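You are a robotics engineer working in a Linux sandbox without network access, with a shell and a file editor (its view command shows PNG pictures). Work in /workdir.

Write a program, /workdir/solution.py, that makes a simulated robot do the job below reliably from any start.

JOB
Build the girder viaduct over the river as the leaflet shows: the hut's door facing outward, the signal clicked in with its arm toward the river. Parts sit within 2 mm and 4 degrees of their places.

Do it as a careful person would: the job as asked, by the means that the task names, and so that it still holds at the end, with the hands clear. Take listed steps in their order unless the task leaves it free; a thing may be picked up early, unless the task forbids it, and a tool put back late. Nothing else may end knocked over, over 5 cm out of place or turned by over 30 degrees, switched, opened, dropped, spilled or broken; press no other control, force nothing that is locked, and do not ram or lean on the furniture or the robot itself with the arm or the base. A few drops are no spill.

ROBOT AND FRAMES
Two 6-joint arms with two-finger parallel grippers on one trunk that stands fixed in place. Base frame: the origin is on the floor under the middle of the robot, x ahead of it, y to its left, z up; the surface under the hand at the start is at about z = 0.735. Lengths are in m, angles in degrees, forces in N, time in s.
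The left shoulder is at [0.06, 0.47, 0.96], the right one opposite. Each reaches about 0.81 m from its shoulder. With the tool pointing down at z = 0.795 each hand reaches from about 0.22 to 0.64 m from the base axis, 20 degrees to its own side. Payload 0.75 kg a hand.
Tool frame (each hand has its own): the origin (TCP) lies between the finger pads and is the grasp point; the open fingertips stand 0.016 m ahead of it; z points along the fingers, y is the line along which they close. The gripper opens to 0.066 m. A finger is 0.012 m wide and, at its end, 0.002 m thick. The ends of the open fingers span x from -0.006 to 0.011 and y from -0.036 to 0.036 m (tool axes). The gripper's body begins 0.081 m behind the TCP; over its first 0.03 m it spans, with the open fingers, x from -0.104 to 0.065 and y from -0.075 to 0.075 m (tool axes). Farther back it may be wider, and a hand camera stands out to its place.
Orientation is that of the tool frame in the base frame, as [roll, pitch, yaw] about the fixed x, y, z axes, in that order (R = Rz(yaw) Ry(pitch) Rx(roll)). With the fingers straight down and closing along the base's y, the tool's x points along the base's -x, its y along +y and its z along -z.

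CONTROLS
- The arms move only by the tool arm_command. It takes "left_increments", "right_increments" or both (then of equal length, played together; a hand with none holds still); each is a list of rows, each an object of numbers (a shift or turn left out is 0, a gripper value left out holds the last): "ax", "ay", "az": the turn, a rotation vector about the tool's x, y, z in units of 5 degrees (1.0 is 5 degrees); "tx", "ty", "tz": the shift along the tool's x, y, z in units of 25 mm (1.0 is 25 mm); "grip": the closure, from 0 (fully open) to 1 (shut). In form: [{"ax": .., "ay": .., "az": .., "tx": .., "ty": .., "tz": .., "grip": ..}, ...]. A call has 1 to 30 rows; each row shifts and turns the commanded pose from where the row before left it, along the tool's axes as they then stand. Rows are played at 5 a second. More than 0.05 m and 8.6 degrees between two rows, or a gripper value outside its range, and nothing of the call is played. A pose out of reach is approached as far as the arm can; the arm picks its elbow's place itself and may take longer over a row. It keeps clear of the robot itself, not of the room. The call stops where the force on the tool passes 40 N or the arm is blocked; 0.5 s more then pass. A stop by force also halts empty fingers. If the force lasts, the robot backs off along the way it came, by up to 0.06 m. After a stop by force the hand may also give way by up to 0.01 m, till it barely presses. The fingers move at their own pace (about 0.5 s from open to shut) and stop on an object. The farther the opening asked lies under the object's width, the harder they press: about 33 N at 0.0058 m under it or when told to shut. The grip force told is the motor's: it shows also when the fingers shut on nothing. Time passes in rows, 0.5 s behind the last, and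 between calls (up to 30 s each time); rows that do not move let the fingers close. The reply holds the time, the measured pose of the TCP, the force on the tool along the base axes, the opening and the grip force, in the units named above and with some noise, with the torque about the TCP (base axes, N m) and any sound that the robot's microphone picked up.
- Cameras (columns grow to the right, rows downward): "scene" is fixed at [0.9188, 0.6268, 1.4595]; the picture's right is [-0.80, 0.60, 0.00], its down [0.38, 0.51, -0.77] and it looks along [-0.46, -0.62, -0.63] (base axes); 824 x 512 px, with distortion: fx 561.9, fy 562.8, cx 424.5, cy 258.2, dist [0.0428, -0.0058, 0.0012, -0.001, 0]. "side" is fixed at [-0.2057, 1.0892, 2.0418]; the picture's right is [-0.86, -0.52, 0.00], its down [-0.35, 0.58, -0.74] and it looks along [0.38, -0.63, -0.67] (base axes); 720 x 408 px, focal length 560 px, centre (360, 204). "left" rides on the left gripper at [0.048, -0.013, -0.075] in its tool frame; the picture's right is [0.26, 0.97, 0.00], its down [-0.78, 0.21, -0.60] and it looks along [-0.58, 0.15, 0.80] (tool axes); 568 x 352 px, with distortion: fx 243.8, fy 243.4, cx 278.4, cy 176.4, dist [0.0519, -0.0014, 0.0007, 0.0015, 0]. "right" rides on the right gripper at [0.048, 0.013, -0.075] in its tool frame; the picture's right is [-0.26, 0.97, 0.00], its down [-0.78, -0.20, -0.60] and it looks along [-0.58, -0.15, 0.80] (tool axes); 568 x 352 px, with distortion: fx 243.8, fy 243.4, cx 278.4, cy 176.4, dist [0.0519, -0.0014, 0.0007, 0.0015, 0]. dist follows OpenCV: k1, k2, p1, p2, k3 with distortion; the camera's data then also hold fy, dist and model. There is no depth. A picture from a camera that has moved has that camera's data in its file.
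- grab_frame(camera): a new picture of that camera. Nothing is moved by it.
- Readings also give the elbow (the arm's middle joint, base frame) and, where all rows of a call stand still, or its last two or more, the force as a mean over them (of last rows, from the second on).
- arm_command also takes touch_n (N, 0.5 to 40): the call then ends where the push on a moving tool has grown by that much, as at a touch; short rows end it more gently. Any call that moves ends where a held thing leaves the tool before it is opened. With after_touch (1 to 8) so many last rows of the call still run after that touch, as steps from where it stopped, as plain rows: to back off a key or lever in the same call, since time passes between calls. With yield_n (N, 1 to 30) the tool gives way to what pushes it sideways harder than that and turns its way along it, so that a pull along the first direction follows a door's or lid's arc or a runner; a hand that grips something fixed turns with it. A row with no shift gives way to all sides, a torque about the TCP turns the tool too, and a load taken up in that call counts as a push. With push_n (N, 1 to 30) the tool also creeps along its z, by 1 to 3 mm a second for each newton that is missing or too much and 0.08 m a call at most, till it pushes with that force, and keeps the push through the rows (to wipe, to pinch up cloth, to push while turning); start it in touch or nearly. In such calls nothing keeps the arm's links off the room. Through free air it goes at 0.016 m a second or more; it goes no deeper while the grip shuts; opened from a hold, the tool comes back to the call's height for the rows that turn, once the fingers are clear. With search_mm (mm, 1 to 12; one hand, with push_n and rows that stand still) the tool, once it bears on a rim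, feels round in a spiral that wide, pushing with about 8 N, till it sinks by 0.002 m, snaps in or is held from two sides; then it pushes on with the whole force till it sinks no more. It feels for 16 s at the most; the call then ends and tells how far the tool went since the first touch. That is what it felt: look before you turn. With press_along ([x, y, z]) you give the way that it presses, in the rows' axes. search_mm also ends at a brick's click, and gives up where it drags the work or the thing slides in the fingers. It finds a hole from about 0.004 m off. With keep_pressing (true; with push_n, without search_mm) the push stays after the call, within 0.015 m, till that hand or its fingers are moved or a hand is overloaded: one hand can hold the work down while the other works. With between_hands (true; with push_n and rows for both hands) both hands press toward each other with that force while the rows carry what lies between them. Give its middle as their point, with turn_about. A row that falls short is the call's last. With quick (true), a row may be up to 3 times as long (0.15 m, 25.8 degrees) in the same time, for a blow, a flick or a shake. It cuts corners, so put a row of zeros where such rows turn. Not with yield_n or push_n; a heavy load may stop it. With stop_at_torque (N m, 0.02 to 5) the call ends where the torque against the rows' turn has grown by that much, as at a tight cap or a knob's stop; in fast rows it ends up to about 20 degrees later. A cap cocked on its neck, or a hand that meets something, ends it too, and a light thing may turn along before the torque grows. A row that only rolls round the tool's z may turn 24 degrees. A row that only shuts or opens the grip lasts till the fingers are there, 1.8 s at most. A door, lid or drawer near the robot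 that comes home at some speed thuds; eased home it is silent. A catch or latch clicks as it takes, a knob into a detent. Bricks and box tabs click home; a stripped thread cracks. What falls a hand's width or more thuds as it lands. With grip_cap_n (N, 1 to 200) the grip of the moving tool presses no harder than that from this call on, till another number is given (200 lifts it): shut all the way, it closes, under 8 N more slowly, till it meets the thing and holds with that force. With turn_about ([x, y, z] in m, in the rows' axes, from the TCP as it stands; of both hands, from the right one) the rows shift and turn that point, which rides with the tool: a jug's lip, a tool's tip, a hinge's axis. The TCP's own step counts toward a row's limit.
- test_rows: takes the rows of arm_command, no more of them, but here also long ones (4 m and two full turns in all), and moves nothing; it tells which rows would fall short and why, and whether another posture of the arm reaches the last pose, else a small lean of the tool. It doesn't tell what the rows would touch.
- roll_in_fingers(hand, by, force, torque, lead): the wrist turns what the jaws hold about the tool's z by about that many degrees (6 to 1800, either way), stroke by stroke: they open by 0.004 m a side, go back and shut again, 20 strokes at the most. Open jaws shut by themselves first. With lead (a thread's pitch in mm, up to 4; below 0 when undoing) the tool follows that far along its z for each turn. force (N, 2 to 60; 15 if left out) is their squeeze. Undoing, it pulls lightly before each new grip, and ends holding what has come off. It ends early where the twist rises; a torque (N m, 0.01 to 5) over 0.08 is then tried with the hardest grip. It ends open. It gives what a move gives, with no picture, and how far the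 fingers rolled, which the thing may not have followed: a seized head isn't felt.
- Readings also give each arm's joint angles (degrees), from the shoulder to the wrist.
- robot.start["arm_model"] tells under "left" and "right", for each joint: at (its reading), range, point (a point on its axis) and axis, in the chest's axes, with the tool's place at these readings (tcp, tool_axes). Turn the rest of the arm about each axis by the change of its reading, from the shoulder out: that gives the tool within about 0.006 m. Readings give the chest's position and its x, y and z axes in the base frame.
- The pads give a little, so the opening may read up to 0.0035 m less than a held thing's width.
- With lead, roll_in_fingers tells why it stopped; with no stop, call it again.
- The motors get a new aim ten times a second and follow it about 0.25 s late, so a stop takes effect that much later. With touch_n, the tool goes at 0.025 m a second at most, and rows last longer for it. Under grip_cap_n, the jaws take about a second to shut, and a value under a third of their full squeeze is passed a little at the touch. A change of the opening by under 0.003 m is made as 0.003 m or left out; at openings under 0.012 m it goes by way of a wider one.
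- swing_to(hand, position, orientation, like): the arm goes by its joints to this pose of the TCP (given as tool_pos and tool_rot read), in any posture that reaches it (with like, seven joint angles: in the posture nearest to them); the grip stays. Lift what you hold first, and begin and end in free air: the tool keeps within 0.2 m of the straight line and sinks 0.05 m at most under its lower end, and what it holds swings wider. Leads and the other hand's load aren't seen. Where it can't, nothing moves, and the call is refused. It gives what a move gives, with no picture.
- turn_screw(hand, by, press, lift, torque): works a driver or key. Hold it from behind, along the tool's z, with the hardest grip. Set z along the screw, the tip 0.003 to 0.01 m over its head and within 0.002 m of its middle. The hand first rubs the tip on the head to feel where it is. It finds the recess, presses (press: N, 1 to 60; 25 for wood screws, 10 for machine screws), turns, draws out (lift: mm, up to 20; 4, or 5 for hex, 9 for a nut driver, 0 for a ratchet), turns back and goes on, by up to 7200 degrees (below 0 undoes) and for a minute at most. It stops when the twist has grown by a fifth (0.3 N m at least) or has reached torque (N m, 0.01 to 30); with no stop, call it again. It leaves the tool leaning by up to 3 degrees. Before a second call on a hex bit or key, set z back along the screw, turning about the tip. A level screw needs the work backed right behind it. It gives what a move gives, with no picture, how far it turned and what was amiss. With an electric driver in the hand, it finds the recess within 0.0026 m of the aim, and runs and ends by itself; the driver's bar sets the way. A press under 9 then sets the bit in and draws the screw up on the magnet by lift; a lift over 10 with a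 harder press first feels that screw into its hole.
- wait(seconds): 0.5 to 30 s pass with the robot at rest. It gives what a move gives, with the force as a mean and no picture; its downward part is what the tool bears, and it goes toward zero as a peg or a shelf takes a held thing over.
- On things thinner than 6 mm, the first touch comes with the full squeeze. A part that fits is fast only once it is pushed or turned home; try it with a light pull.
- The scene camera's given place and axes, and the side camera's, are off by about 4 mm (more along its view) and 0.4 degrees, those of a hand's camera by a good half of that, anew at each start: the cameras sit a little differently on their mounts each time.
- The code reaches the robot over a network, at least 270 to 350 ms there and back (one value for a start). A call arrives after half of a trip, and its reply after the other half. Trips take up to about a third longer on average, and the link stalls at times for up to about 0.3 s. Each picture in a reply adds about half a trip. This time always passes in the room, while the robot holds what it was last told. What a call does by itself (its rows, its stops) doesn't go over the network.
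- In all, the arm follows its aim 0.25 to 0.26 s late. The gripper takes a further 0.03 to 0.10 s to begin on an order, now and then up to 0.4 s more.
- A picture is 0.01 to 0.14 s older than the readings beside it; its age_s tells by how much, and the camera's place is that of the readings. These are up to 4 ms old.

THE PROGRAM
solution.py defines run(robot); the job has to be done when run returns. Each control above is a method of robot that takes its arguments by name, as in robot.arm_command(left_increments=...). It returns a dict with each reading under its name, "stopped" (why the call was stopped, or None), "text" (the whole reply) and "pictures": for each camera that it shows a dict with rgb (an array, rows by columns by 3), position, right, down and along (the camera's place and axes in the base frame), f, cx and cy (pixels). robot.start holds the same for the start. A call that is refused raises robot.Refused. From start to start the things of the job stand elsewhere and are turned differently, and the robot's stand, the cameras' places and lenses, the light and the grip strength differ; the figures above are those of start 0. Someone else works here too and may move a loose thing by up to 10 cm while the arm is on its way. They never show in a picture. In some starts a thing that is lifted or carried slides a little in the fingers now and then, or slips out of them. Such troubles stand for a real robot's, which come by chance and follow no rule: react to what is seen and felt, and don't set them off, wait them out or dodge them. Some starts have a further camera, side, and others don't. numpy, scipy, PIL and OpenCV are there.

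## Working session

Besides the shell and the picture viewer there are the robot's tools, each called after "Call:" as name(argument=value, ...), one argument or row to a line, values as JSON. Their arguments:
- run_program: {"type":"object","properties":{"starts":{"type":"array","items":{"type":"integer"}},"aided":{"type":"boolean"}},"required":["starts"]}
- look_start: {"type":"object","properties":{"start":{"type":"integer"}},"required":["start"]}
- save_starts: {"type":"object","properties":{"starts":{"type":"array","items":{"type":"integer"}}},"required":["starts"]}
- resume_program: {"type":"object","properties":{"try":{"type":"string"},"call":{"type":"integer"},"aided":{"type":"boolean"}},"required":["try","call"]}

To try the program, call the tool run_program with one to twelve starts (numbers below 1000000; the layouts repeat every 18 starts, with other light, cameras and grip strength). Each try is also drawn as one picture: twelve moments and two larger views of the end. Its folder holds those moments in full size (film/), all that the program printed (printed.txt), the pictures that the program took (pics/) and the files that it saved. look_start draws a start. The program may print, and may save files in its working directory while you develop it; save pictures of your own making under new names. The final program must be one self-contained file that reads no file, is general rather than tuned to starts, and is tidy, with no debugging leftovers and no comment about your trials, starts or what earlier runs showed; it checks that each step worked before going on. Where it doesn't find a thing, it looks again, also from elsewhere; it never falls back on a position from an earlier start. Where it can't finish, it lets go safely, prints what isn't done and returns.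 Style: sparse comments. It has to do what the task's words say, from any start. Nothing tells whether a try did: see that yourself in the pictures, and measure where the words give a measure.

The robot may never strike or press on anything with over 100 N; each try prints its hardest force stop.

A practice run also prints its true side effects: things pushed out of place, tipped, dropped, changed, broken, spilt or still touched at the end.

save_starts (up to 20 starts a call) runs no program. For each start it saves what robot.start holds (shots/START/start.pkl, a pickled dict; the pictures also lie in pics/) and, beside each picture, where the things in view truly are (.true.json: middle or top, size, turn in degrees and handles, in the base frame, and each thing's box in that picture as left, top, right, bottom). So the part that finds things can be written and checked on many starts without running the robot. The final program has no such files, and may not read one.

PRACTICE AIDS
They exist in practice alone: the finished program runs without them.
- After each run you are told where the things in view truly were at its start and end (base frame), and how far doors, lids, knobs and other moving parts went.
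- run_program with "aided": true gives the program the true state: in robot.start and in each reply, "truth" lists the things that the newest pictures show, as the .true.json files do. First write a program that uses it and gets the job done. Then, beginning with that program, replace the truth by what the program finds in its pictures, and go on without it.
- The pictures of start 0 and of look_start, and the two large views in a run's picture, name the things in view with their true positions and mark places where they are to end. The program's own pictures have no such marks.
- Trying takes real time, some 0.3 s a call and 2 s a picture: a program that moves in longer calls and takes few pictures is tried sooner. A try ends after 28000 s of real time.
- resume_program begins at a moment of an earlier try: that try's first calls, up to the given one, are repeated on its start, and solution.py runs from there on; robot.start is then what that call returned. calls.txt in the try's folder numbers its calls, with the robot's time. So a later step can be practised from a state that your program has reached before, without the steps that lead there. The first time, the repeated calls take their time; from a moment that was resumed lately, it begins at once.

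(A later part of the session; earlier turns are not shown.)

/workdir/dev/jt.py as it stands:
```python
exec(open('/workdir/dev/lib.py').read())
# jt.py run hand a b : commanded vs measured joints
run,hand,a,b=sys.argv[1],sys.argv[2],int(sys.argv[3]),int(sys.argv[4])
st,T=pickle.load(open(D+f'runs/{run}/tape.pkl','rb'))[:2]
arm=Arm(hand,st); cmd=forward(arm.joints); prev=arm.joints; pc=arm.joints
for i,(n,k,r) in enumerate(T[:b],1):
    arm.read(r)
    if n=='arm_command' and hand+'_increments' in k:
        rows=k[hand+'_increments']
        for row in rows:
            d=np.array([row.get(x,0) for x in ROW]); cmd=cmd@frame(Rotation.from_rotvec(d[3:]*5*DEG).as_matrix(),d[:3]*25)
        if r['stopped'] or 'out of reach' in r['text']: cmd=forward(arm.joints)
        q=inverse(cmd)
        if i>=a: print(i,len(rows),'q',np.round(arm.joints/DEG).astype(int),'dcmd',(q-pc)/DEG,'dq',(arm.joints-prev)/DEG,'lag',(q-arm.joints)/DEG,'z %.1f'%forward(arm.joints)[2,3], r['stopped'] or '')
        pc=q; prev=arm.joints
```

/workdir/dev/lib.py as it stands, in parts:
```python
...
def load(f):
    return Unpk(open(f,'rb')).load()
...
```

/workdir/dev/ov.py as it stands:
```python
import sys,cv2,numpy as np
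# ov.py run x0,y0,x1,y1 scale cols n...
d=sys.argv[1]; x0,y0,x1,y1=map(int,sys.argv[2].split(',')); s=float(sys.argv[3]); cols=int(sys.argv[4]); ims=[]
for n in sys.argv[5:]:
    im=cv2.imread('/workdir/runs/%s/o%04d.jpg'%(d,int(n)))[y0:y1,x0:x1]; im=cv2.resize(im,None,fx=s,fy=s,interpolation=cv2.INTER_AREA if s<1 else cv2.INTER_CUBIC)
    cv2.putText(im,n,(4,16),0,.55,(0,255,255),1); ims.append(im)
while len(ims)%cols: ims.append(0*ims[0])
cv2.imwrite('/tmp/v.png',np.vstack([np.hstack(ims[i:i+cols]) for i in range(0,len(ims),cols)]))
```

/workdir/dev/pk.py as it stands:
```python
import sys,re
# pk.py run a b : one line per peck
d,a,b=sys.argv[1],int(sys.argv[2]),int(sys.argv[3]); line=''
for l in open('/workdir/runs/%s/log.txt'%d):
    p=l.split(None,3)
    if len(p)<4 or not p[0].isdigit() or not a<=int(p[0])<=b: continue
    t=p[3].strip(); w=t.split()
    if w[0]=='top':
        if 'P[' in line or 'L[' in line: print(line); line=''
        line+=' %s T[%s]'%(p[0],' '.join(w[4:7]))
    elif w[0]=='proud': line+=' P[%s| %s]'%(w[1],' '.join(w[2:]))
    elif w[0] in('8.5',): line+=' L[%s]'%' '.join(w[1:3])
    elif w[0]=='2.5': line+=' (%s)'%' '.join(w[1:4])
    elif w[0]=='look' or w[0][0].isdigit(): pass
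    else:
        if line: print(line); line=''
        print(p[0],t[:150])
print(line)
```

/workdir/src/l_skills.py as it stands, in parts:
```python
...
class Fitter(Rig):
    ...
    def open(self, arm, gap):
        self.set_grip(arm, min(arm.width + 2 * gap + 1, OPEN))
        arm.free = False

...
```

```bash
cd /workdir; awk '$1>=136 && $1<=200' runs/022_start1/log.txt | grep -v "^ *[0-9]* *[0-9]* *[0-9]*        " | cut -c1-5,16-200 | head -60; python dev/jt.py 022_start1 right 140 152
```

```text
 136  look left 0.8 low pier 0.79 moved 1.0 -0.0 -0.1 0.0 -1.0 0.1 
 136     misfit 1.0 -0.0 -0.1 0.0 -1.0 0.1
 136  dumped s2
 136  suspect tall pier 0 0
 138  look left 0.78 tall pier 0.77 moved -1.6 0.9 0.4 -6.4 -3.0 -1.4 
 141  look left 0.79 tall pier 0.78 moved 0.8 -1.1 -0.3 -0.8 -0.6 0.1 
 141  PLAN [2] abutment  r w38 c[0, 15, 30] > l w26 c[-6, 0, 56] > lean 0 tilt 30 lee 24 gap 7 cost 11.9
 146  look right 0.79 abutment 0.8 moved 1.2 1.0 0.6 0.8 -2.0 3.9 
 147  STOP right stopped in row 3 (right hand): the force on the tool passed its limit at 46 N (the readings are from after the stop); the commanded pose is now the measured one stopped in r
 148  TROUBLE the right arm stopped: stopped in row 3 (right hand): the force on the tool passed its limit at 46 N (the readings are from after the stop); the commanded pose is now the measu
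 148  PLAN [2] abutment  r w38 c[0, 15, 16] > l w26 c[-6, 0, 56] > lean 0 tilt 30 lee 24 gap 7 cost 12.1
 150  look right 0.8 abutment 0.78 moved 0.9 1.9 -0.5 0.4 -0.2 1.3 
 155  shut 37.3 38 [-1.   0.  -0.5]
 157  look right 0.75 abutment 0.72 moved 1.6 0.5 0.8 -0.5 0.1 1.2 
 157  PLAN [2] abutment  r w37 c[0, 17, 15] > l w26 c[-6, 0, 56] > lean 0 tilt 30 lee 24 gap 7 cost 11.4
 161  look right 0.76 abutment 0.72 moved 0.1 -0.0 0.1 0.1 -0.1 -0.1 
 164     rethought long girder 0.19 0.75 1.3 0.3 1.8 -1.0 -0.9 1.5
 164  look left 0.71 abutment 0.81 moved -0.4 -0.4 0.4 0.0 -0.8 -0.1 [('low pier', 0.39)]
 169  shut 25.1 26.0 [2.1 0.5 1.7]
 174  look left 0.75 abutment 0.78 moved 0.6 -0.2 -0.1 0.4 0.0 0.1 
 174  PLAN [2] abutment  l w25 c[-6, 0, 54] > lean 0 tilt 31 lee 24 gap 7 cost 0.2
 176  look left 0.76 abutment 0.77 moved 0.3 -0.1 -0.2 0.1 0.2 -0.0 
 177     top 0.1 -2.9 18.5 0.3 0.3 0.1
 180  look left 0.77 abutment 0.76 moved -0.0 -0.0 -0.0 -0.0 -0.0 0.0 
 180     top 0.6 -4.5 21.2 0.2 0.1 -0.0
 185  look left 0.76 abutment 0.76 moved 0.1 -0.0 -0.0 -0.0 0.0 -0.0 
 185     proud 3.35 -0.5 0.4 3.2 0.4 -0.0 0.3
 187  look left 0.76 abutment 0.76 moved -0.1 0.0 -0.0 -0.0 -0.1 0.0 
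 187     proud 0.32 -0.3 0.4 0.1 0.4 -0.1 0.2
 187  IN abutment after 2
 190  look left 0.75 abutment 0.8 moved -0.2 -0.1 0.1 0.2 0.0 0.2 
 190     misfit -0.2 -0.1 0.1 0.2 0.0 0.2
 190  dumped s3
 190  PLAN [3] abutment  r w26 c[-6, 0, 56] > lean 0 tilt 0 lee 23 gap 7 cost 0.2
 194  look right 0.75 abutment 0.17 moved 0.0 -0.0 -0.0 -0.0 0.0 -0.0 [('abutment', 0.17)]
 194  TROUBLE the abutment is not where it was
 199  look left 0.79 
144 30 q [ 29   9 127 -43  43 -44] dcmd [ 29.18  34.88  27.96 -44.11 -38.35 -44.92] dq [ 29.35  34.77  26.86 -44.58 -38.1  -44.18] lag [ 0.15  0.17  0.59 -0.08 -0.14 -0.52] z -101.5 
145 9 q [ 32  11 131 -51  39 -52] dcmd [ 4.2   4.83  4.1  -6.4  -5.46 -6.28] dq [ 3.37  2.87  3.57 -7.51 -4.13 -7.95] lag [ 0.99  2.13  1.12  1.03 -1.47  1.16] z -126.8 
147 10 q [ 32  11 131 -52  39 -53] dcmd [-0.71 -2.11 -0.74 -2.42  1.31 -1.56] dq [ 0.28  0.02  0.37 -1.39 -0.16 -0.4 ] lag [ 0.  0.  0. -0.  0.  0.] z -127.0 stopped in row 3 (right hand): the force on the tool passed its limit at 46 N (the readings are from after the stop); the commanded pose is now the measured one
148 9 q [ 35   5 131 -45  44 -58] dcmd [ 3.5  -7.03 -0.26  6.53  5.83 -5.08] dq [ 2.75 -6.34 -0.25  7.11  5.61 -5.14] lag [ 0.75 -0.69 -0.01 -0.57  0.22  0.05] z -94.1 
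149 5 q [ 35  16 133 -57  35 -44] dcmd [  0.18  11.58   2.86 -11.77  -8.83  13.61] dq [  0.38  10.64   2.29 -11.86  -8.79  13.91] lag [ 0.56  0.25  0.57 -0.48  0.18 -0.25] z -156.9 
151 9 q [ 34  17 134 -63  33 -40] dcmd [-1.87  1.79  0.19 -5.25 -2.19  3.31] dq [-1.58  1.62  0.74 -5.61 -2.31  3.41] lag [ 0.28  0.42  0.01 -0.12  0.3  -0.35] z -166.0 
152 3 q [ 33  19 134 -65  32 -38] dcmd [-0.78  1.88 -0.28 -2.68 -1.02  2.37] dq [-0.43  1.92 -0.08 -2.42 -0.86  2.3 ] lag [-0.07  0.38 -0.19 -0.39  0.14 -0.28] z -175.7 
```

```bash
cd /workdir; cat src/h_space.py; python - <<'P'
import pickle,cv2,numpy as np
st,T=pickle.load(open('runs/022_start1/tape.pkl','rb'))[:2]
for i in (143,144,145,146,147):
    r=T[i][2]; print(i+1,r.get('right_tool_pos'),r.get('right_tool_rot'),r.get('right_contact_force'),r.get('right_torque'),r.get('right_width'))
a=cv2.imread('runs/022_start1/o0146.jpg'); b=cv2.imread('shots/1/pics/000_scene.png'); c=cv2.imread('runs/022_start1/clutter.png'); print(c.shape)
b=cv2.resize(b,(1136,704)); c=cv2.resize(c,None,fx=704/c.shape[0],fy=704/c.shape[0],interpolation=cv2.INTER_NEAREST)
im=np.hstack([a,b]); cv2.imwrite('/tmp/v.png',cv2.resize(im,None,fx=.8,fy=.8,interpolation=cv2.INTER_AREA))
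P
```

```text
# ---------------------------------------------------------------- free space

CELL, CORNER, CELLS = 1.5, np.array([0.0, -900.0]), (732, 1200)
MARGINS = np.array([1.5, 3, 6, 12, 24, 48])
HEADROOM = np.array([0.8, 2, 5, 10, 20, 40])


def studs(solids, spacing):
    """Points on the faces of these solids, about so far apart."""
    points = []
    for v in solids:
        sizes = [np.linalg.norm(v[EDGES[k:k + 4, 0]] - v[EDGES[k:k + 4, 1]], axis=1).max() for k in (0, 4, 8)]
        t = np.array(list(itertools.product(*(np.linspace(0, 1, int(size / spacing) + 2) for size in sizes))))
        t = t[(t % 1 == 0).any(1)]
        points.append(np.where(CORNERS, t[:, None], 1 - t[:, None]).prod(2) @ v)
    points = np.concatenate(points)
    return points[np.unique(np.round(points / (0.4 * spacing)), axis=0, return_index=True)[1]]


def depth_in(solids, points):
    """How deep each point lies in these solids; outside, at most minus its distance."""
    normals, offsets = planes_of(solids)
    flat = points.reshape(-1, 3)
    depth = np.full(len(flat), -1e9)
    for n, d in zip(normals, offsets):
        depth = np.maximum(depth, (d - flat @ n.T).min(1))
    return depth.reshape(points.shape[:-1])


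FINGER_STUDS = {s: (studs(FINGERS[s].solids[:1], 5), studs(FINGERS[s].solids[1:], 11)) for s in SIDES}
PALM_STUDS = {hand: studs(PALMS[hand].solids, 17) for hand in HANDS}
PART_STUDS = {kind: studs(MODELS[kind].solids, 8) for kind in KIT}


def probe(hand, width, load=None):
    """Points of a gripper and of its load in the tool's frame, and the number of the margin that each needs."""
    groups = [(points + (0, s * width / 2, 0), level) for s in SIDES for level, points in enumerate(FINGER_STUDS[s])]
    groups.append((PALM_STUDS[hand], 2))
    if load is not None:
        groups.append((apply(load[1], PART_STUDS[load[0]]), 0))
    return np.concatenate([g[0] for g in groups]), np.concatenate([np.full(len(g[0]), g[1]) for g in groups])


def stamp(height, model, T):
    normals = model.normals @ T[:3, :3].T
    for corners, n, d in zip(apply(T, model.solids), normals, model.offsets + normals @ T[:3, 3]):
        low = np.clip((corners.min(0)[:2] - CORNER) / CELL - 1, 0, CELLS).astype(int)
        high = np.clip((corners.max(0)[:2] - CORNER) / CELL + 2, 0, CELLS).astype(int)
        x, y = (CORNER[k] + CELL * (np.arange(low[k], high[k]) + 0.5) for k in (0, 1))
        up = np.where(np.abs(n[:, 2]) < 1e-3, 1e-3, n[:, 2])
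        d = d + 0.5 * (1 - np.abs(up))
        z = ((d[:, None] - n[:, :1] * x)[:, :, None] - (n[:, 1:2] * y)[:, None]) / up[:, None, None]
        top = np.minimum(z[up > 0].min(0), corners[:, 2].max())
        patch = height[low[0]:high[0], low[1]:high[1]]
        np.maximum(patch, np.where(top >= z[up < 0].max(0), top, 0), out=patch)


class Terrain:
    """The height of all that is on the table, widened by each of the margins."""

    def __init__(self, ground, posed):
        height = ground.copy()
        for model, T in posed:
            stamp(height, model, T)
        self.bare, layers = height, []
        for grow in np.diff(np.r_[0, MARGINS]) / CELL:
            shape = (cv2.MORPH_ELLIPSE, (int(2 * grow) + 1,) * 2) if grow < 5 else (cv2.MORPH_RECT, (int(1.8 * grow) | 1,) * 2)
            layers.append(cv2.dilate(layers[-1] if layers else height, cv2.getStructuringElement(*shape)))
        self.layers = np.array(layers)

    @staticmethod
    def cells(points):
        return tuple(np.clip((points[..., k] - CORNER[k]) / CELL, 0, CELLS[k] - 1).astype(int) for k in (0, 1))

    def room(self, poses, points, levels):
        """How far these points could sink at each pose before one of them comes within its margin of something."""
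        levels = np.minimum(levels, len(MARGINS) - 1)
        points = apply(np.float32(poses), np.float32(points))
        return (points[..., 2] - HEADROOM[levels] - self.layers[(levels, *self.cells(points))]).min(-1)
144 [0.4067, -0.3878, 0.8585] [-163.3, -24.7, -78.7] [1.2, 0.7, 3.5] [-0.06, 0.12, -0.17] 0.0522
145 [0.3952, -0.3756, 0.8332] [-170.9, -29.6, -57.3] [-4.6, -4.8, 33.8] [-0.76, 0.61, -0.35] 0.0522
146 None None None None None
147 [0.3952, -0.3755, 0.833] [-171.5, -30.4, -55.2] [-2.6, -1.7, 3.2] [0.01, 0.0, 0.18] 0.0522
148 [0.3813, -0.3661, 0.8659] [-171.1, -29.8, -56.4] [1.2, -0.8, -6.3] [0.13, -0.1, 0.15] 0.0522
(732, 1200, 3)
```

View /tmp/v.png

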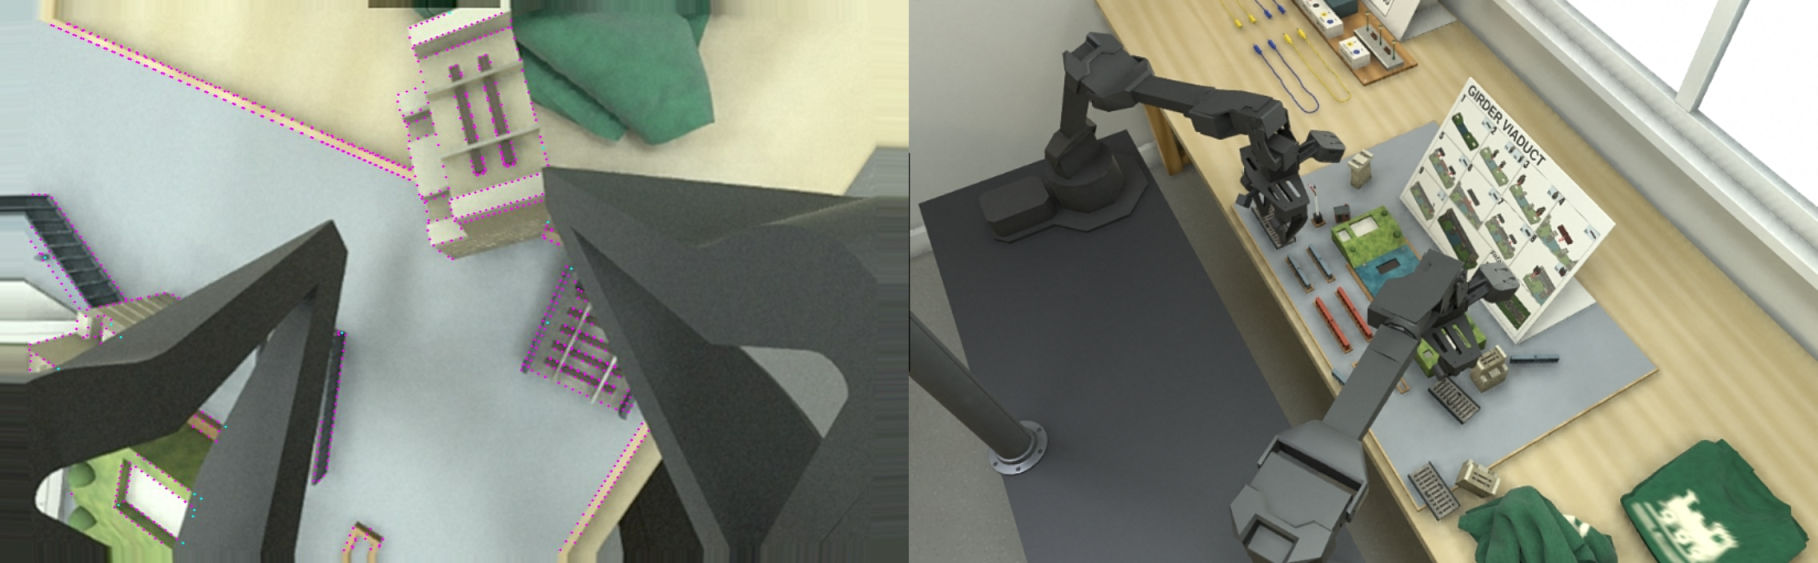

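```bash
cd /workdir; cat src/k_plan.py; python dev/pk.py 022_start6 560 790 | cut -c1-200
```

```text
# ---------------------------------------------------------------- planning

RUN_UP = 36.0
GAPS = (7.0, 4.0)  # between an open finger and the part
PASS = 9.0  # the cost of a change of hands
GRASPS = {}


def backed(T, distance):
    return shifted(T, -distance * T[..., :3, 2])


def leaned(T, pivots, angle):
    """These tool poses, tipped sideways about these points."""
    R = expm(unit(np.cross(UP, T[:, :3, 1])) * angle)
    return frame(R, pivots - (R @ pivots[..., None])[..., 0]) @ T


def gripper_solids(hand, width):
    return np.concatenate([FINGERS[s].solids + (0, s * width / 2, 0) for s in SIDES] + [PALMS[hand].solids])


def overlap(kind, G, opening):
    """How deep a gripper in these poses on a part reaches into it."""
    bulk = MODELS[kind].solids[np.ptp(MODELS[kind].solids, axis=1).min(1) > 1.4]
    tips = np.concatenate([FINGER_STUDS[s][0][::2] + (0, s * opening / 2, 0) for s in SIDES])
    marks = PART_STUDS[kind][::1 + len(PART_STUDS[kind]) // 130]
    return np.maximum(depth_in(bulk, apply(G, tips)).max(1), depth_in(gripper_solids("left", opening), apply(inv(G), marks)).max(1))


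def grasps(kind):
    """Poses of the tool on a part that hold it and can be backed out of, with their widths and costs."""
    if kind not in GRASPS:
        centre, found = FILLING[kind].mean(0), []
        for axis, width, points in HOLDS[kind]:
            angle, k = np.array(list(itertools.product(range(0, 360, 10), range(len(points))))).T
            R = np.roll(np.eye(3), axis - 1, 0) @ rot(1, angle * DEG)
            R, pinch = np.r_[R, R @ rot(2, np.pi)], np.array(points, float)[np.tile(k, 2)]
            G = frame(R, pinch - R @ PINCH)
            for back, opening, depth in ((0, width, 1.3), (12, width + 8, -1), (24, width + 8, -1)):
                free = overlap(kind, backed(G, back), opening) < depth
                G, pinch = G[free], pinch[free]
            lever = np.linalg.norm((pinch - centre) * (1, 1, 0.3), axis=1)
            found.append((G, np.full(len(G), width), (lever / 22) ** 2 + (width > 50)))
        GRASPS[kind] = [np.concatenate(column) for column in zip(*found)]
    return GRASPS[kind]


def strain(arm, T):
    """The cost of taking these tool poses, by how near the joints come to their limits."""
    q = arm.solve(T)
    room = leeway(q) / DEG
    return np.where(room > 0, 3 * np.maximum(1 - room / 18, 0) ** 2 + 2 * np.maximum(5 - room, 0) + (q[..., 3] / 1.5) ** 2, np.inf)


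def access(arm, T, widths, terrain):
    """The cost of reaching into these tool poses and of lifting from them, and the gap that the open fingers can have."""
    cost = np.max([strain(arm, U) for U in (T, backed(T, RUN_UP), shifted(T, RUN_UP * UP))], 0)
    gap = np.full(len(T), GAPS[0])
    for width in np.unique(widths):
        k = np.nonzero(np.isfinite(cost) & (widths == width))[0]

        def free(k, spare, extra):
            points, levels = probe(arm.hand, width + 2 * spare)
            ok = np.ones(len(k), bool)
            for back, more in ((0, 0), (0.4 * RUN_UP, 0), (RUN_UP, 1)):
                ok[ok] = terrain.room(backed(T[k[ok]], back), points, levels + np.where(levels, extra, 0) + more) > 0
            return ok

        tight = k[~free(k, GAPS[0], 0)]
        gap[tight] = GAPS[1]
        cost[tight] += np.where(free(tight, GAPS[1], 0), 4, np.inf)
        k = np.setdiff1d(k, tight)
        for extra, price in ((1, 2), (2, 0.7)):
            ok = free(k, GAPS[0], extra)
            cost[k[~ok]] += price
            k = k[ok]
    return cost, gap


class Reach:
    """For each grasp the best way in which an arm can bring it to a part at this pose, leaning sideways if it has to."""

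    def __init__(self, arm, kind, pose, poses, widths, terrain, picking):
        straight = pose @ poses
        self.cost, self.gaps = access(arm, straight, widths, terrain)
        pivots = apply(straight, PINCH[None])[:, 0] if picking else np.tile(pose[:3, 3], (len(poses), 1))
        self.tools = straight.copy()
        leans = (6, 12, 19, 26) if picking else (4, 8, 12, 16) if "girder" in kind else (3, 6)
        for lean in np.outer(leans, SIDES).ravel():
            price = abs(lean) * (0.4 if picking or "girder" in kind else 1)
            k = np.nonzero(self.cost > price + 2)[0]
            if not len(k):
                break
            T = leaned(straight[k], pivots[k], lean * DEG)
            cost, gaps = access(arm, T, widths[k], terrain)
            for i in np.nonzero(cost + price < self.cost[k])[0]:
                fingers = inv(pose) @ np.array([backed(T[i], back) for back in (0, 12)])
                if not picking or overlap(kind, fingers, min(widths[k[i]] + 2 * gaps[i], OPEN)).max() < -2:
                    self.cost[k[i]], self.gaps[k[i]], self.tools[k[i]] = cost[i] + price, gaps[i], T[i]


class Plan:
    """The cheapest way to take a part from where it is to one of some goals, passing it from hand to hand as often as needed."""

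    def __init__(self, rig, body, goals, terrain, passes=3):
        self.rig, self.body, self.terrain, self.air = rig, body, terrain, None
        self.poses, self.widths, self.costs = grasps(body.kind)
        if body.arm:
            self.poses, self.widths = np.r_[self.poses, [inv(body.local)]], np.r_[self.widths, body.arm.gripped]
            self.costs = np.r_[self.costs, 0]
        self.picks, self.ends, layer = {}, {}, {}
        for arm in rig.arms.values():
            if body.arm:
                cost = np.r_[np.full(len(self.costs) - 1, np.inf), 0 if arm is body.arm else np.inf]
            else:
                self.picks[arm] = Reach(arm, body.kind, body.pose, self.poses, self.widths, terrain, True)
                cost = self.picks[arm].cost + 0.3 * self.costs + self.grudge(arm, "take")
            layer[arm] = cost, [[(arm, k, None)] for k in range(len(cost))]
        self.cost, self.legs = np.inf, []
        for count in range(passes + 1):
            for arm, (so_far, legs) in layer.items():
                k = np.nonzero(so_far < self.cost)[0]
                for goal in goals if len(k) else ():
                    end = Reach(arm, body.kind, goal, self.poses[k], self.widths[k], terrain, False)
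                    total = so_far[k] + end.cost + (self.costs + 40 * (self.widths < 6) + self.grudge(arm, "set"))[k]
                    i = total.argmin()
                    if total[i] < self.cost:
                        self.cost, self.legs, self.gap = total[i], legs[k[i]], end.gaps[i]
                        self.goal, self.end = goal, end.tools[i] @ inv(self.poses[k[i]])
            if self.cost < PASS * (count + 1) + 3 or count == passes:
                break
            layer = {rig.other(arm): self.passed(arm, *state) for arm, state in layer.items()}

    def grudge(self, arm, deed):
        """A cost for grasps like those with which this deed has failed before."""
        failed = [G for a, d, G in self.body.failures if a is arm and d == deed]
        return sum((7 * (np.abs((self.poses - G)[:, :3] * (1, 1, 1, 0.03)).max((1, 2)) < 0.25) for G in failed), 0 * self.costs)

    def meetings(self):
        """Poses of the part between the two shoulders, over the mat, at which it could change hands."""
        front = self.rig.world.board.pose[0, 3] - 150
        places = [(x, y, MAT + z) for x, y, z in ((front, 0, 100), (front, -90, 120), (front, 90, 120), (front - 20, 0, 170))]
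        R = Rotation.random(1200, random_state=1).as_matrix()
        air = frame(R, np.tile(places, (300, 1)) - R @ self.body.model.middle)
        return air[self.terrain.room(air, PART_STUDS[self.body.kind], np.array(4)) > 0]

    def aloft(self, arm, k):
        """For each meeting and each of these grasps, the cost of holding the part there."""
        cost = np.zeros((len(self.air), len(k)), np.float32)
        bulk = PALMS[arm.hand].solids.reshape(-1, 3)
        for n in np.array_split(np.arange(len(self.air)), 1 + len(k) // 40):
            T = self.air[n, None] @ self.poses[k]
            own = np.maximum(strain(arm, T), strain(arm, backed(T, RUN_UP))) + 0.01 * (self.air[n, None, 2, 3] - MAT)
            ok = np.isfinite(own)
            own[ok] += np.where(self.terrain.room(backed(T[ok], 15), bulk, np.array(4)) > 0, 0, np.inf)
            cost[n] = own
        return cost

    def passed(self, giver, so_far, legs):
        """The cost of each grasp of the other hand after one more pass, and the legs that lead to it."""
        taker = self.rig.other(giver)
        best, ways = np.full(len(so_far), np.inf), [None] * len(so_far)
        sources = []
        for k in np.argsort(so_far)[:min(600, np.isfinite(so_far).sum())]:
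            apart = np.abs((self.poses[sources] - self.poses[k])[:, :3] * (1, 1, 1, 0.03)).max((1, 2), initial=0)
            if len(sources) < 70 and (apart > 0.25).all():
                sources.append(k)
        if not sources:
            return best, ways
        takes = np.arange(len(grasps(self.body.kind)[0]))
        if self.air is None:
            self.air = self.meetings()
            self.holding = {arm: self.aloft(arm, np.arange(len(self.poses))) for arm in (giver, taker)}
        fee = PASS + 0.3 * self.costs[takes] + self.grudge(taker, "pass")[takes]
        for k in sources:
            both = self.holding[taker][:, takes] + self.holding[giver][:, k, None]
            total = so_far[k] + fee + both.min(0, initial=np.inf)
            n = np.nonzero((total < best[takes]) & (self.poses[takes, :3, 2] @ self.poses[k, :3, 2] < 0.4))[0]
            apart = self.apart(giver, k, n)
            total[n] += np.where(apart > 5, 0.3 * np.maximum(14 - apart, 0), np.inf)
            for i in n[total[n] < best[n]]:
                best[i], ways[i] = total[i], legs[k] + [(taker, i, self.air[both[:, i].argmin()])]
        return best, ways

    def apart(self, giver, k, takes):
        """The least distance between the grippers when a part goes from one of these grasps to the others."""
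        least = np.full(len(takes), 99.0)
        for width in np.unique(self.widths[takes]):
            for giving, taking in ((0, 2 * GAPS[0]), (2 * GAPS[0], 0)):
                n = np.nonzero((self.widths[takes] == width) & (least > 5))[0]
                points = apply(inv(self.poses[k]) @ self.poses[takes[n]], probe(self.rig.other(giver).hand, width + taking)[0][::4])
                solids = gripper_solids(giver.hand, self.widths[k] + giving)
                near = ((points > solids.min((0, 1)) - 15) & (points < solids.max((0, 1)) + 15)).all(2)
                distance = np.full(near.shape, 99.0)
                distance[near] = -depth_in(solids, points[near])
                least[n] = np.minimum(least[n], distance.min(1))
        return least
 L[-0.6 -0.4] (0.5 0.7 3.2) P[3.8| 0.6 1.3 2.9 -1.1 -0.4 -0.1] P[2.84| 0.8 1.3 2.1 -0.9 -1.0 -0.1]
568 IN short girder after 8
573 misfit 0.7 -0.6 0.5 -0.5 -0.1 -0.1
573 dumped s7
573 suspect tall pier 0 0
577 rethought tall pier 0.52 0.69 -1.1 -5.1 -0.1 -3.9 -0.2 0.9
577 PLAN [0] short girder aside l w8 c[0, 0, 11] > lean 0 tilt 0 lee 19 gap 7 cost 0.7
585 shut 7.0 8 [0.4 0.2 0.3]
587 PLAN [0] short girder aside l w7 c[0, 0, 10] > lean 0 tilt 2 lee 31 gap 7 cost 0.0
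594 PLAN [0] short girder aside l w8 c[0, 0, 11] > lean 0 tilt 0 lee 22 gap 7 cost 0.0
601 shut 7.0 8 [-0.6 -0.  -1. ]
603 PLAN [0] short girder aside l w7 c[0, 0, 11] > lean 0 tilt 3 lee 19 gap 7 cost 0.0
611 PLAN [0] long girder aside l w8 c[0, 0, 11] > lean 0 tilt 0 lee 17 gap 7 cost 0.7
619 shut 7.0 8 [ 0.5 -0.9  2.7]
621 PLAN [0] long girder aside l w7 c[1, 0, 7] > lean 0 tilt 0 lee 24 gap 7 cost 0.7
628 PLAN [0] long girder aside l w8 c[-12, 0, 11] > lean 0 tilt 20 lee 28 gap 7 cost 0.6
635 shut 6.7 8 [-1.1 -0.8  0.3]
637 PLAN [0] long girder aside l w7 c[-10, 0, 10] > lean 0 tilt 21 lee 12 gap 7 cost 2.5
644 PLAN [0] tall pier  l w44 c[0, 0, 18] > lean 0 tilt 0 lee 19 gap 7 cost 0.1
652 shut 43.5 43.8 [-0.3 -0.3  0.1]
654 PLAN [0] tall pier  l w44 c[-1, 0, 17] > lean 0 tilt 1 lee 18 gap 7 cost 0.0
 657 T[-0.3 -0.7 -0.4] L[0.1 0.7] (0.4 -0.2 5.4)
 663 T[0.0 -0.3 -0.5] 666 T[-0.3 -0.6 -0.5] L[-1.0 0.6] (-1.0 0.7 6.0)
 676 T[-0.4 -0.9 -0.3] 677 T[0.3 0.3 0.2] L[-0.6 -0.2] (-0.2 0.2 2.8) P[2.83| -0.3 0.4 2.8 0.0 0.2 0.1]
683 IN tall pier after 4
688 misfit -0.5 -0.1 -0.3 -0.2 0.1 0.3
688 dumped s1
688 PLAN [4] long girder  l w8 c[-12, 0, 11] > lean 0 tilt 20 lee 23 gap 7 cost 1.8
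696 shut 6.7 8 [-0.6  0.4 -0.2]
698 PLAN [4] long girder  l w7 c[-13, 0, 10] > lean 0 tilt 19 lee 22 gap 7 cost 0.0
 701 T[-0.2 0.0 0.2] L[-0.5 1.1] (0.1 0.2 6.6)
 707 T[0.2 1.0 -0.0] 708 T[-0.4 -0.0 0.1] L[0.2 0.8] (-1.3 -1.2 2.6) P[3.16| -1.4 -0.8 2.5 -0.6 0.3 0.2]
713 IN long girder after 2
716 misfit 0.1 -0.4 0.3 0.1 0.2 0.0
716 dumped s5
716 PLAN [5] long girder  l w8 c[0, 0, 11] > lean 0 tilt 0 lee 17 gap 7 cost 1.4
723 STOP left stopped in row 1 (left hand): the force on the tool passed its limit at 40 N (the readings are from after the stop); the commanded pose is n
724 TROUBLE the left arm stopped: stopped in row 1 (left hand): the force on the tool passed its limit at 40 N (the readings are from after the stop); the
724 PLAN [5] long girder  l w8 c[0, 0, 11] > lean 0 tilt 10 lee 23 gap 7 cost 1.4
727 rethought long girder 0.55 0.6 -1.0 -4.7 -6.4 7.7 4.6 2.1
727 TROUBLE the long girder has moved
727 PLAN [5] long girder  l w8 c[-36, 0, 11] > lean 0 tilt 0 lee 22 gap 7 cost 5.7
729 TROUBLE the long girder is not where it was
743 search [365.7 261.  734. ] 0.7 missing ['long girder'] [('long girder', 0.59)]
743 search [365.7 261.  734. ] 0.62 missing ['long girder'] [('long girder', 0.6)]
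747 rethought low pier 0.38 0.63 -4.1 3.3 -0.9 -0.8 1.3 -0.9
750 search [365.7 261.  734. ] 0.56 missing [] []
750 PLAN [5] long girder  l w20 c[24, 0, 10] > lean 12 tilt 85 lee 20 gap 7 cost 13.6
758 shut 19.4 20 [-0.5 -0.   0.5]
760 PLAN [5] long girder aside l w19 c[23, 0, 10] > lean 4 tilt 11 lee 4 gap 7 cost 5.5
768 suspect low pier 1 0
774 PLAN [5] long girder  l w20 c[24, 0, 10] > lean 12 tilt 87 lee 19 gap 7 cost 11.0
782 shut 18.8 20 [0.  0.5 0.7]
784 PLAN [5] long girder  l w19 c[25, -1, 10] > lean 4 tilt 86 lee 19 gap 7 cost 5.5
 790 T[-0.1 0.3 0.0]
```

```bash
cd /workdir; awk '($1>=619 && $1<=628)||($1>=716 && $1<=730)' runs/022_start6/log.txt | cut -c1-5,16-170; python dev/jt.py 022_start6 left 717 724 | cut -c1-200; ls runs/022_start6 | grep -E 'o0(62|71|72)' | tr '\n' ' '
```

```text
 619  shut 7.0 8 [ 0.5 -0.9  2.7]
 621  look left 0.77 long girder 0.72 moved 0.7 -0.1 -0.8 0.1 -0.4 -0.3 [('tall pier', 0.26)]
 621  PLAN [0] long girder aside l w7 c[1, 0, 7] > lean 0 tilt 0 lee 24 gap 7 cost 0.7
 623  look left 0.73 long girder 0.73 moved 0.3 0.0 -0.5 -0.3 0.7 0.1 
 628  look left 0.73 long girder 0.71 moved 1.1 0.1 0.3 0.3 0.8 0.3 
 628  PLAN [0] long girder aside l w8 c[-12, 0, 11] > lean 0 tilt 20 lee 28 gap 7 cost 0.6
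 716  look left 0.78 long girder 0.8 moved 0.1 -0.4 0.3 0.1 0.2 0.0 
 716     misfit 0.1 -0.4 0.3 0.1 0.2 0.0
 716  dumped s5
 716  PLAN [5] long girder  l w8 c[0, 0, 11] > lean 0 tilt 0 lee 17 gap 7 cost 1.4
 718  look left 0.78 long girder 0.78 moved 0.3 0.1 0.3 -0.2 -0.0 -0.3 
 723  STOP left stopped in row 1 (left hand): the force on the tool passed its limit at 40 N (the readings are from after the stop); the commanded pose is now t
 724  TROUBLE the left arm stopped: stopped in row 1 (left hand): the force on the tool passed its limit at 40 N (the readings are from after the stop); the com
 724  PLAN [5] long girder  l w8 c[0, 0, 11] > lean 0 tilt 10 lee 23 gap 7 cost 1.4
 727     rethought long girder 0.55 0.6 -1.0 -4.7 -6.4 7.7 4.6 2.1
 727  look left 0.72 long girder 0.6 moved -3.3 0.9 -10.8 -9.4 8.0 -0.2 
 727  TROUBLE the long girder has moved
 727  PLAN [5] long girder  l w8 c[-36, 0, 11] > lean 0 tilt 0 lee 22 gap 7 cost 5.7
 729  look left 0.73 long girder 0.53 moved 0.4 0.1 0.6 -1.4 0.2 -2.1 
 729  TROUBLE the long girder is not where it was
717 16 q [ -32   20  114   -2   46 -125] dcmd [ -1.85 -19.59  47.97  15.36 -17.59 -10.1 ] dq [ -1.58 -20.3   47.78  15.11 -17.6   -9.65] lag [-0.14 -0.25  0.06  1.05  0.03 -0.51] z -149.9 
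719 8 q [ -33   23  114   -3   45 -125] dcmd [ 0.05  4.13 -0.12 -0.85 -0.88  0.49] dq [-0.23  2.9  -0.09 -0.44 -0.91  0.03] lag [ 0.14  0.97  0.02  0.65  0.06 -0.05] z -168.4 
720 3 q [ -33   24  114   -3   44 -124] dcmd [ 0.01  1.06  0.23 -0.04 -1.29  0.07] dq [-0.03  0.84  0.36 -0.29 -1.32  0.23] lag [ 0.17  1.19 -0.11  0.9   0.09 -0.21] z -175.2 
721 3 q [ -33   25  115   -3   42 -124] dcmd [ 0.01  1.21  0.27 -0.05 -1.48  0.09] dq [-0.01  1.13  0.36 -0.08 -1.48  0.1 ] lag [ 0.2   1.27 -0.2   0.93  0.1  -0.23] z -183.8 
722 2 q [ -33   26  115   -3   42 -124] dcmd [ 0.01  0.76  0.06 -0.03 -0.82  0.05] dq [ 0.01  0.84  0.03 -0.05 -0.87  0.07] lag [ 0.2   1.19 -0.16  0.94  0.15 -0.25] z -189.4 
723 1 q [ -33   26  115   -3   42 -124] dcmd [-0.19 -1.12  0.19 -1.03 -0.15  0.42] dq [ 0.01  0.07  0.03 -0.08 -0.01  0.17] lag [ 0.  0.  0.  0. -0.  0.] z -189.9 stopped in row 1 (left hand): the for
724 9 q [ -33   21  114   -3   48 -125] dcmd [ 0.32 -5.99 -1.22  0.58  6.16 -0.52] dq [ 0.06 -4.97 -0.85  0.55  6.06 -0.75] lag [ 0.26 -1.02 -0.37  0.03  0.1   0.23] z -154.3 
o0621.jpg o0623.jpg o0628.jpg o0713.jpg o0716.jpg o0718.jpg o0727.jpg o0729.jpg 
```

```bash
cd /workdir; python dev/ov.py 022_start6 200,0,936,560 0.75 3 628 718 727 729; python - <<'P'
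import pickle
st,T=pickle.load(open('runs/022_start6/tape.pkl','rb'))[:2]
for i in range(718,724):
    r=T[i][2]; print(i+1,r.get('left_tool_pos'),r.get('left_contact_force'),r.get('left_torque'),r.get('left_width'),r.get('left_grip_force'))
P
```

```text
719 [0.3661, 0.2661, 0.7917] [1.2, -1.2, 3.9] [0.12, 0.12, -0.04] 0.0217 0.0
720 [0.3652, 0.2658, 0.7849] [1.7, 0.3, 3.3] [0.13, 0.15, -0.06] 0.0217 0.1
721 [0.3643, 0.2663, 0.7763] [1.6, -0.6, 3.7] [0.14, 0.15, -0.07] 0.0217 0.1
722 [0.3644, 0.2663, 0.7707] [2.2, -0.4, 4.8] [0.1, 0.18, -0.05] 0.0217 0.1
723 [0.364, 0.2664, 0.7702] [3.6, -1.7, 1.5] [0.21, 0.16, -0.07] 0.007 33.2
724 [0.3646, 0.2672, 0.8058] [-0.4, -0.3, -7.0] [-0.15, -0.18, 0.04] 0.0067 33.2
```

View /tmp/v.png

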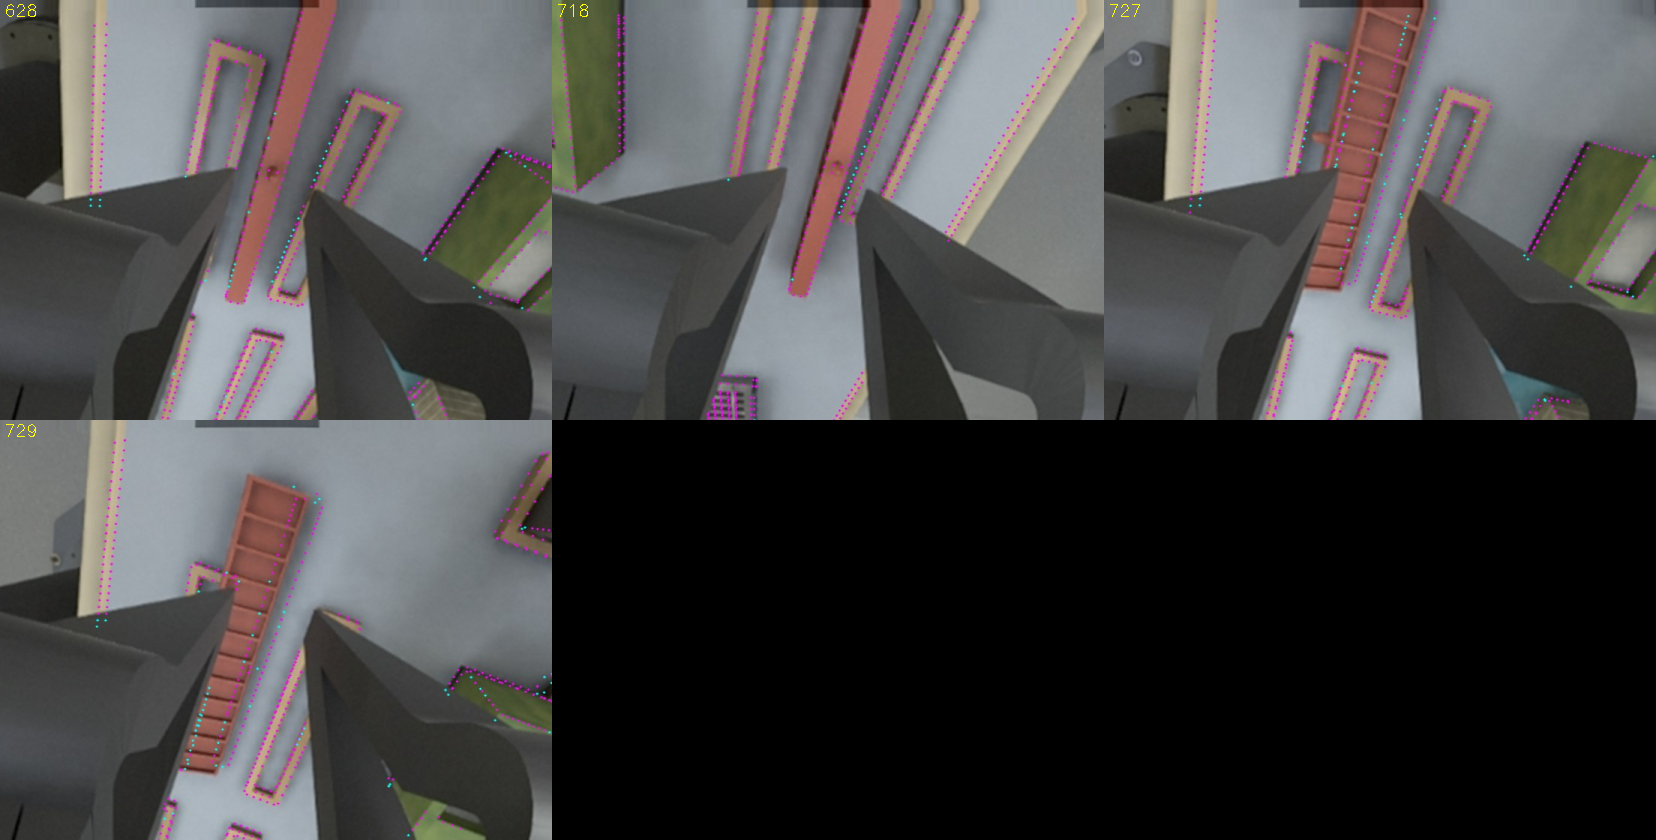

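```bash
cd /workdir; awk '($1>=985 && $1<=1075)' runs/022_start6/log.txt | grep -v "^ *[0-9]* *[0-9]* *[0-9]*        " | cut -c1-5,16-170 | head -50;  python dev/pk.py 022_start6 1075 1180 | cut -c1-200
```

```text
 988  look left 0.78 long deck 0.8 moved -0.0 0.0 0.0 -0.0 -0.0 0.0 
 988     proud 3.68 0.1 -0.2 3.3 -0.2 -0.3 -0.1
 990  look left 0.78 long deck 0.8 moved 0.0 -0.0 -0.0 0.0 0.0 -0.0 
 990     proud 0.94 -0.4 -0.2 0.6 -0.2 -0.3 -0.1
 990  IN long deck after 1
 993  look left 0.79 long deck 0.82 moved 0.6 -0.7 0.4 -0.2 0.0 -0.0 
 993     misfit 0.6 -0.7 0.4 -0.2 0.0 -0.0
 993  dumped s11
 993  PLAN [11] short deck  l w44 c[0, 0, 6] > lean 0 tilt 40 lee 35 gap 7 cost 11.8
 995  look left 0.77 short deck 0.56 moved 21.1 -7.6 1.2 -1.6 13.6 2.6 
 995  TROUBLE the short deck has moved
 995  PLAN [11] short deck  r w44 c[33, 0, 6] > l w44 c[0, 0, 6] > lean 0 tilt 30 lee 35 gap 7 cost 12.8
1000     rethought short deck 0.6 0.8 3.7 3.7 2.6 -15.2 1.6 -1.0
1000  look right 0.8 short deck 0.8 moved -0.2 6.7 1.9 0.2 -16.3 -8.0 
1000  TROUBLE the short deck has moved
1000  PLAN [11] short deck  r w44 c[11, 0, 5] > l w44 c[-11, 0, 6] > lean 0 tilt 50 lee 33 gap 7 cost 13.2
1002  look right 0.77 short deck 0.77 moved 0.1 -0.1 -0.2 -0.5 -0.7 0.3 
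1007  shut 42.9 44 [-0.5  0.1 -0. ]
1009  look right 0.77 short deck 0.74 moved -0.6 -0.1 -0.2 -0.2 -1.1 0.0 
1009  PLAN [11] short deck  r w43 c[11, 0, 5] > l w44 c[-11, 0, 6] > lean 0 tilt 50 lee 33 gap 7 cost 13.3
1012  look right 0.7 short deck 0.73 moved -0.0 -0.0 0.0 0.2 0.0 0.2 
1015     rethought short deck 0.6 0.76 -12.0 -0.1 -5.2 0.1 -0.8 0.3
1015  look left 0.78 short deck 0.76 moved -13.7 -0.2 -5.9 -0.2 -0.0 -0.3 
1015  TROUBLE the short deck has moved
1015  PLAN [11] short deck aside r w43 c[-4, 0, 4] > lean 0 tilt 21 lee 34 gap 7 cost 0.0
1020  look right 0.79 short deck 0.83 moved -1.3 0.1 0.0 0.1 -0.3 0.1 
1025  look right 0.8 short deck 0.83 moved -1.2 0.7 -0.2 0.1 -0.0 0.2 
1025  PLAN [11] short deck  l w44 c[33, 0, 6] > lean 0 tilt 50 lee 34 gap 7 cost 8.0
1029  look left 0.79 short deck 0.82 moved -0.5 0.1 0.0 -0.2 0.2 0.1 
1034  shut 42.9 44 [ 0.5  1.1 -0.3]
1036  look left 0.78 short deck 0.81 moved -1.3 -0.1 0.7 0.0 -0.3 0.5 
1036  PLAN [11] short deck  l w43 c[34, 0, 5] > lean 0 tilt 50 lee 34 gap 7 cost 2.5
1039  look left 0.75 short deck 0.8 moved -0.1 -0.0 -0.0 0.1 -0.1 -0.2 
1040     top 4.9 -3.1 23.3 0.1 0.1 0.1
1045  look left 0.75 short deck 0.79 moved 0.1 0.1 0.1 -0.2 0.1 0.1 
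1047  look left 0.76 short deck 0.79 moved -0.0 -0.0 0.0 -0.0 -0.0 0.1 
1050  look left 0.77 short deck 0.79 moved -0.1 0.0 -0.0 0.0 -0.2 -0.1 
1050     top 3.5 -5.4 24.7 0.1 0.2 0.1
1055  look left 0.75 short deck 0.79 moved 0.2 -0.0 0.1 -0.0 0.3 0.1 
1057  look left 0.76 short deck 0.8 moved -0.1 -0.0 0.1 0.0 -0.0 0.0 
1060  look left 0.77 short deck 0.79 moved -0.0 0.0 -0.1 0.0 -0.1 -0.1 
1060     top 3.2 -4.0 26.0 -0.2 0.1 0.1
1065  look left 0.75 short deck 0.79 moved 0.2 0.0 0.0 -0.0 0.2 -0.0 
1067  look left 0.76 short deck 0.8 moved -0.2 -0.0 0.0 0.0 -0.2 0.0 
1073  look left 0.77 short deck 0.8 moved 0.1 -0.0 -0.1 0.1 0.1 -0.1 
1074  look right 0.77 short deck 0.8 moved -0.2 0.0 0.3 -0.1 -0.0 0.1 
1074     top 5.4 -6.2 27.4 0.1 -0.7 -0.5
1075     top 5.9 -0.9 24.6 0.0 -0.2 0.1
 1075 T[0.0 -0.2 0.1] L[-0.4 0.6] (0.9 -0.6 7.0)
 1088 T[0.0 -0.1 0.1] L[0.3 1.1] (-0.0 -0.5 7.6)
 1101 T[0.7 -0.4 0.6] 1102 T[-0.0 0.1 -0.2] L[-0.7 0.5] (0.1 0.0 7.1)
 1115 T[-0.1 0.4 -0.1] L[-0.2 0.4] (0.7 -0.6 7.6)
 1128 T[0.1 0.2 0.0] L[-0.4 0.1] (0.4 -0.6 7.1)
 1141 T[-0.3 0.1 -0.3] L[-0.1 1.5] (0.1 0.4 7.3)
 1154 T[0.1 0.2 -0.0] L[-0.4 0.1] (-0.0 -0.0 7.0)
 1167 T[0.0 0.3 -0.4] L[-0.8 0.4] (0.0 -0.2 6.9)
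 1180 T[-0.0 0.3 0.0]
1180 Traceback (most recent call last):
1180 end, MB 501 cpu 266.17 {'arm_command': 2685, 'grab_frame': 469}
```

```bash
cd /workdir; ls runs/022_start6 | grep -E 'o11[0-3]' | tr '\n' ' '; awk '($1>=1102 && $1<=1115)' runs/022_start6/log.txt | cut -c1-5,16-170; python dev/ov.py 022_start6 200,0,936,500 1.1 2 1110 1111 1114 1115
```

```text
o1100.jpg o1101.jpg o1107.jpg o1108.jpg o1110.jpg o1111.jpg o1114.jpg o1115.jpg o1120.jpg o1121.jpg o1123.jpg o1124.jpg o1127.jpg o1128.jpg o1133.jpg o1134.jpg o1136.jpg o1137.jpg 1102     top 5.3 -2.2 26.1 -0.0 0.1 -0.2
1103         20.5 2.9 -0.1 20.4 -0.0 0.1 -0.2
1104         17.5 2.4 0.1 17.7 -0.0 0.0 -0.2
1105         14.5 0.5 0.4 15.1 -0.0 0.1 -0.2
1106         11.5 0.9 0.4 12.0 -0.0 0.1 -0.1
1107  look left 0.75 short deck 0.8 moved 0.2 0.1 -0.2 -0.1 0.1 -0.2 
1108  look right 0.77 short deck 0.79 moved -0.1 -0.2 0.4 0.1 -0.0 0.2 
1109         8.5 -0.7 0.5 7.5 0.1 0.1 -0.1
1110  look left 0.76 short deck 0.8 moved 0.1 0.1 -0.2 -0.1 0.0 -0.1 
1111  look right 0.77 short deck 0.81 moved -0.1 0.0 0.1 0.0 -0.0 0.1 
1112         2.5 0.1 0.0 7.1 -0.3 -0.2 0.1
1114  look left 0.77 short deck 0.79 moved 0.1 0.0 -0.3 0.1 0.0 -0.2 
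1115  look right 0.77 short deck 0.8 moved -0.1 -0.0 0.2 -0.0 -0.0 0.1 
1115     top 4.1 -1.9 24.6 -0.1 0.4 -0.1
```

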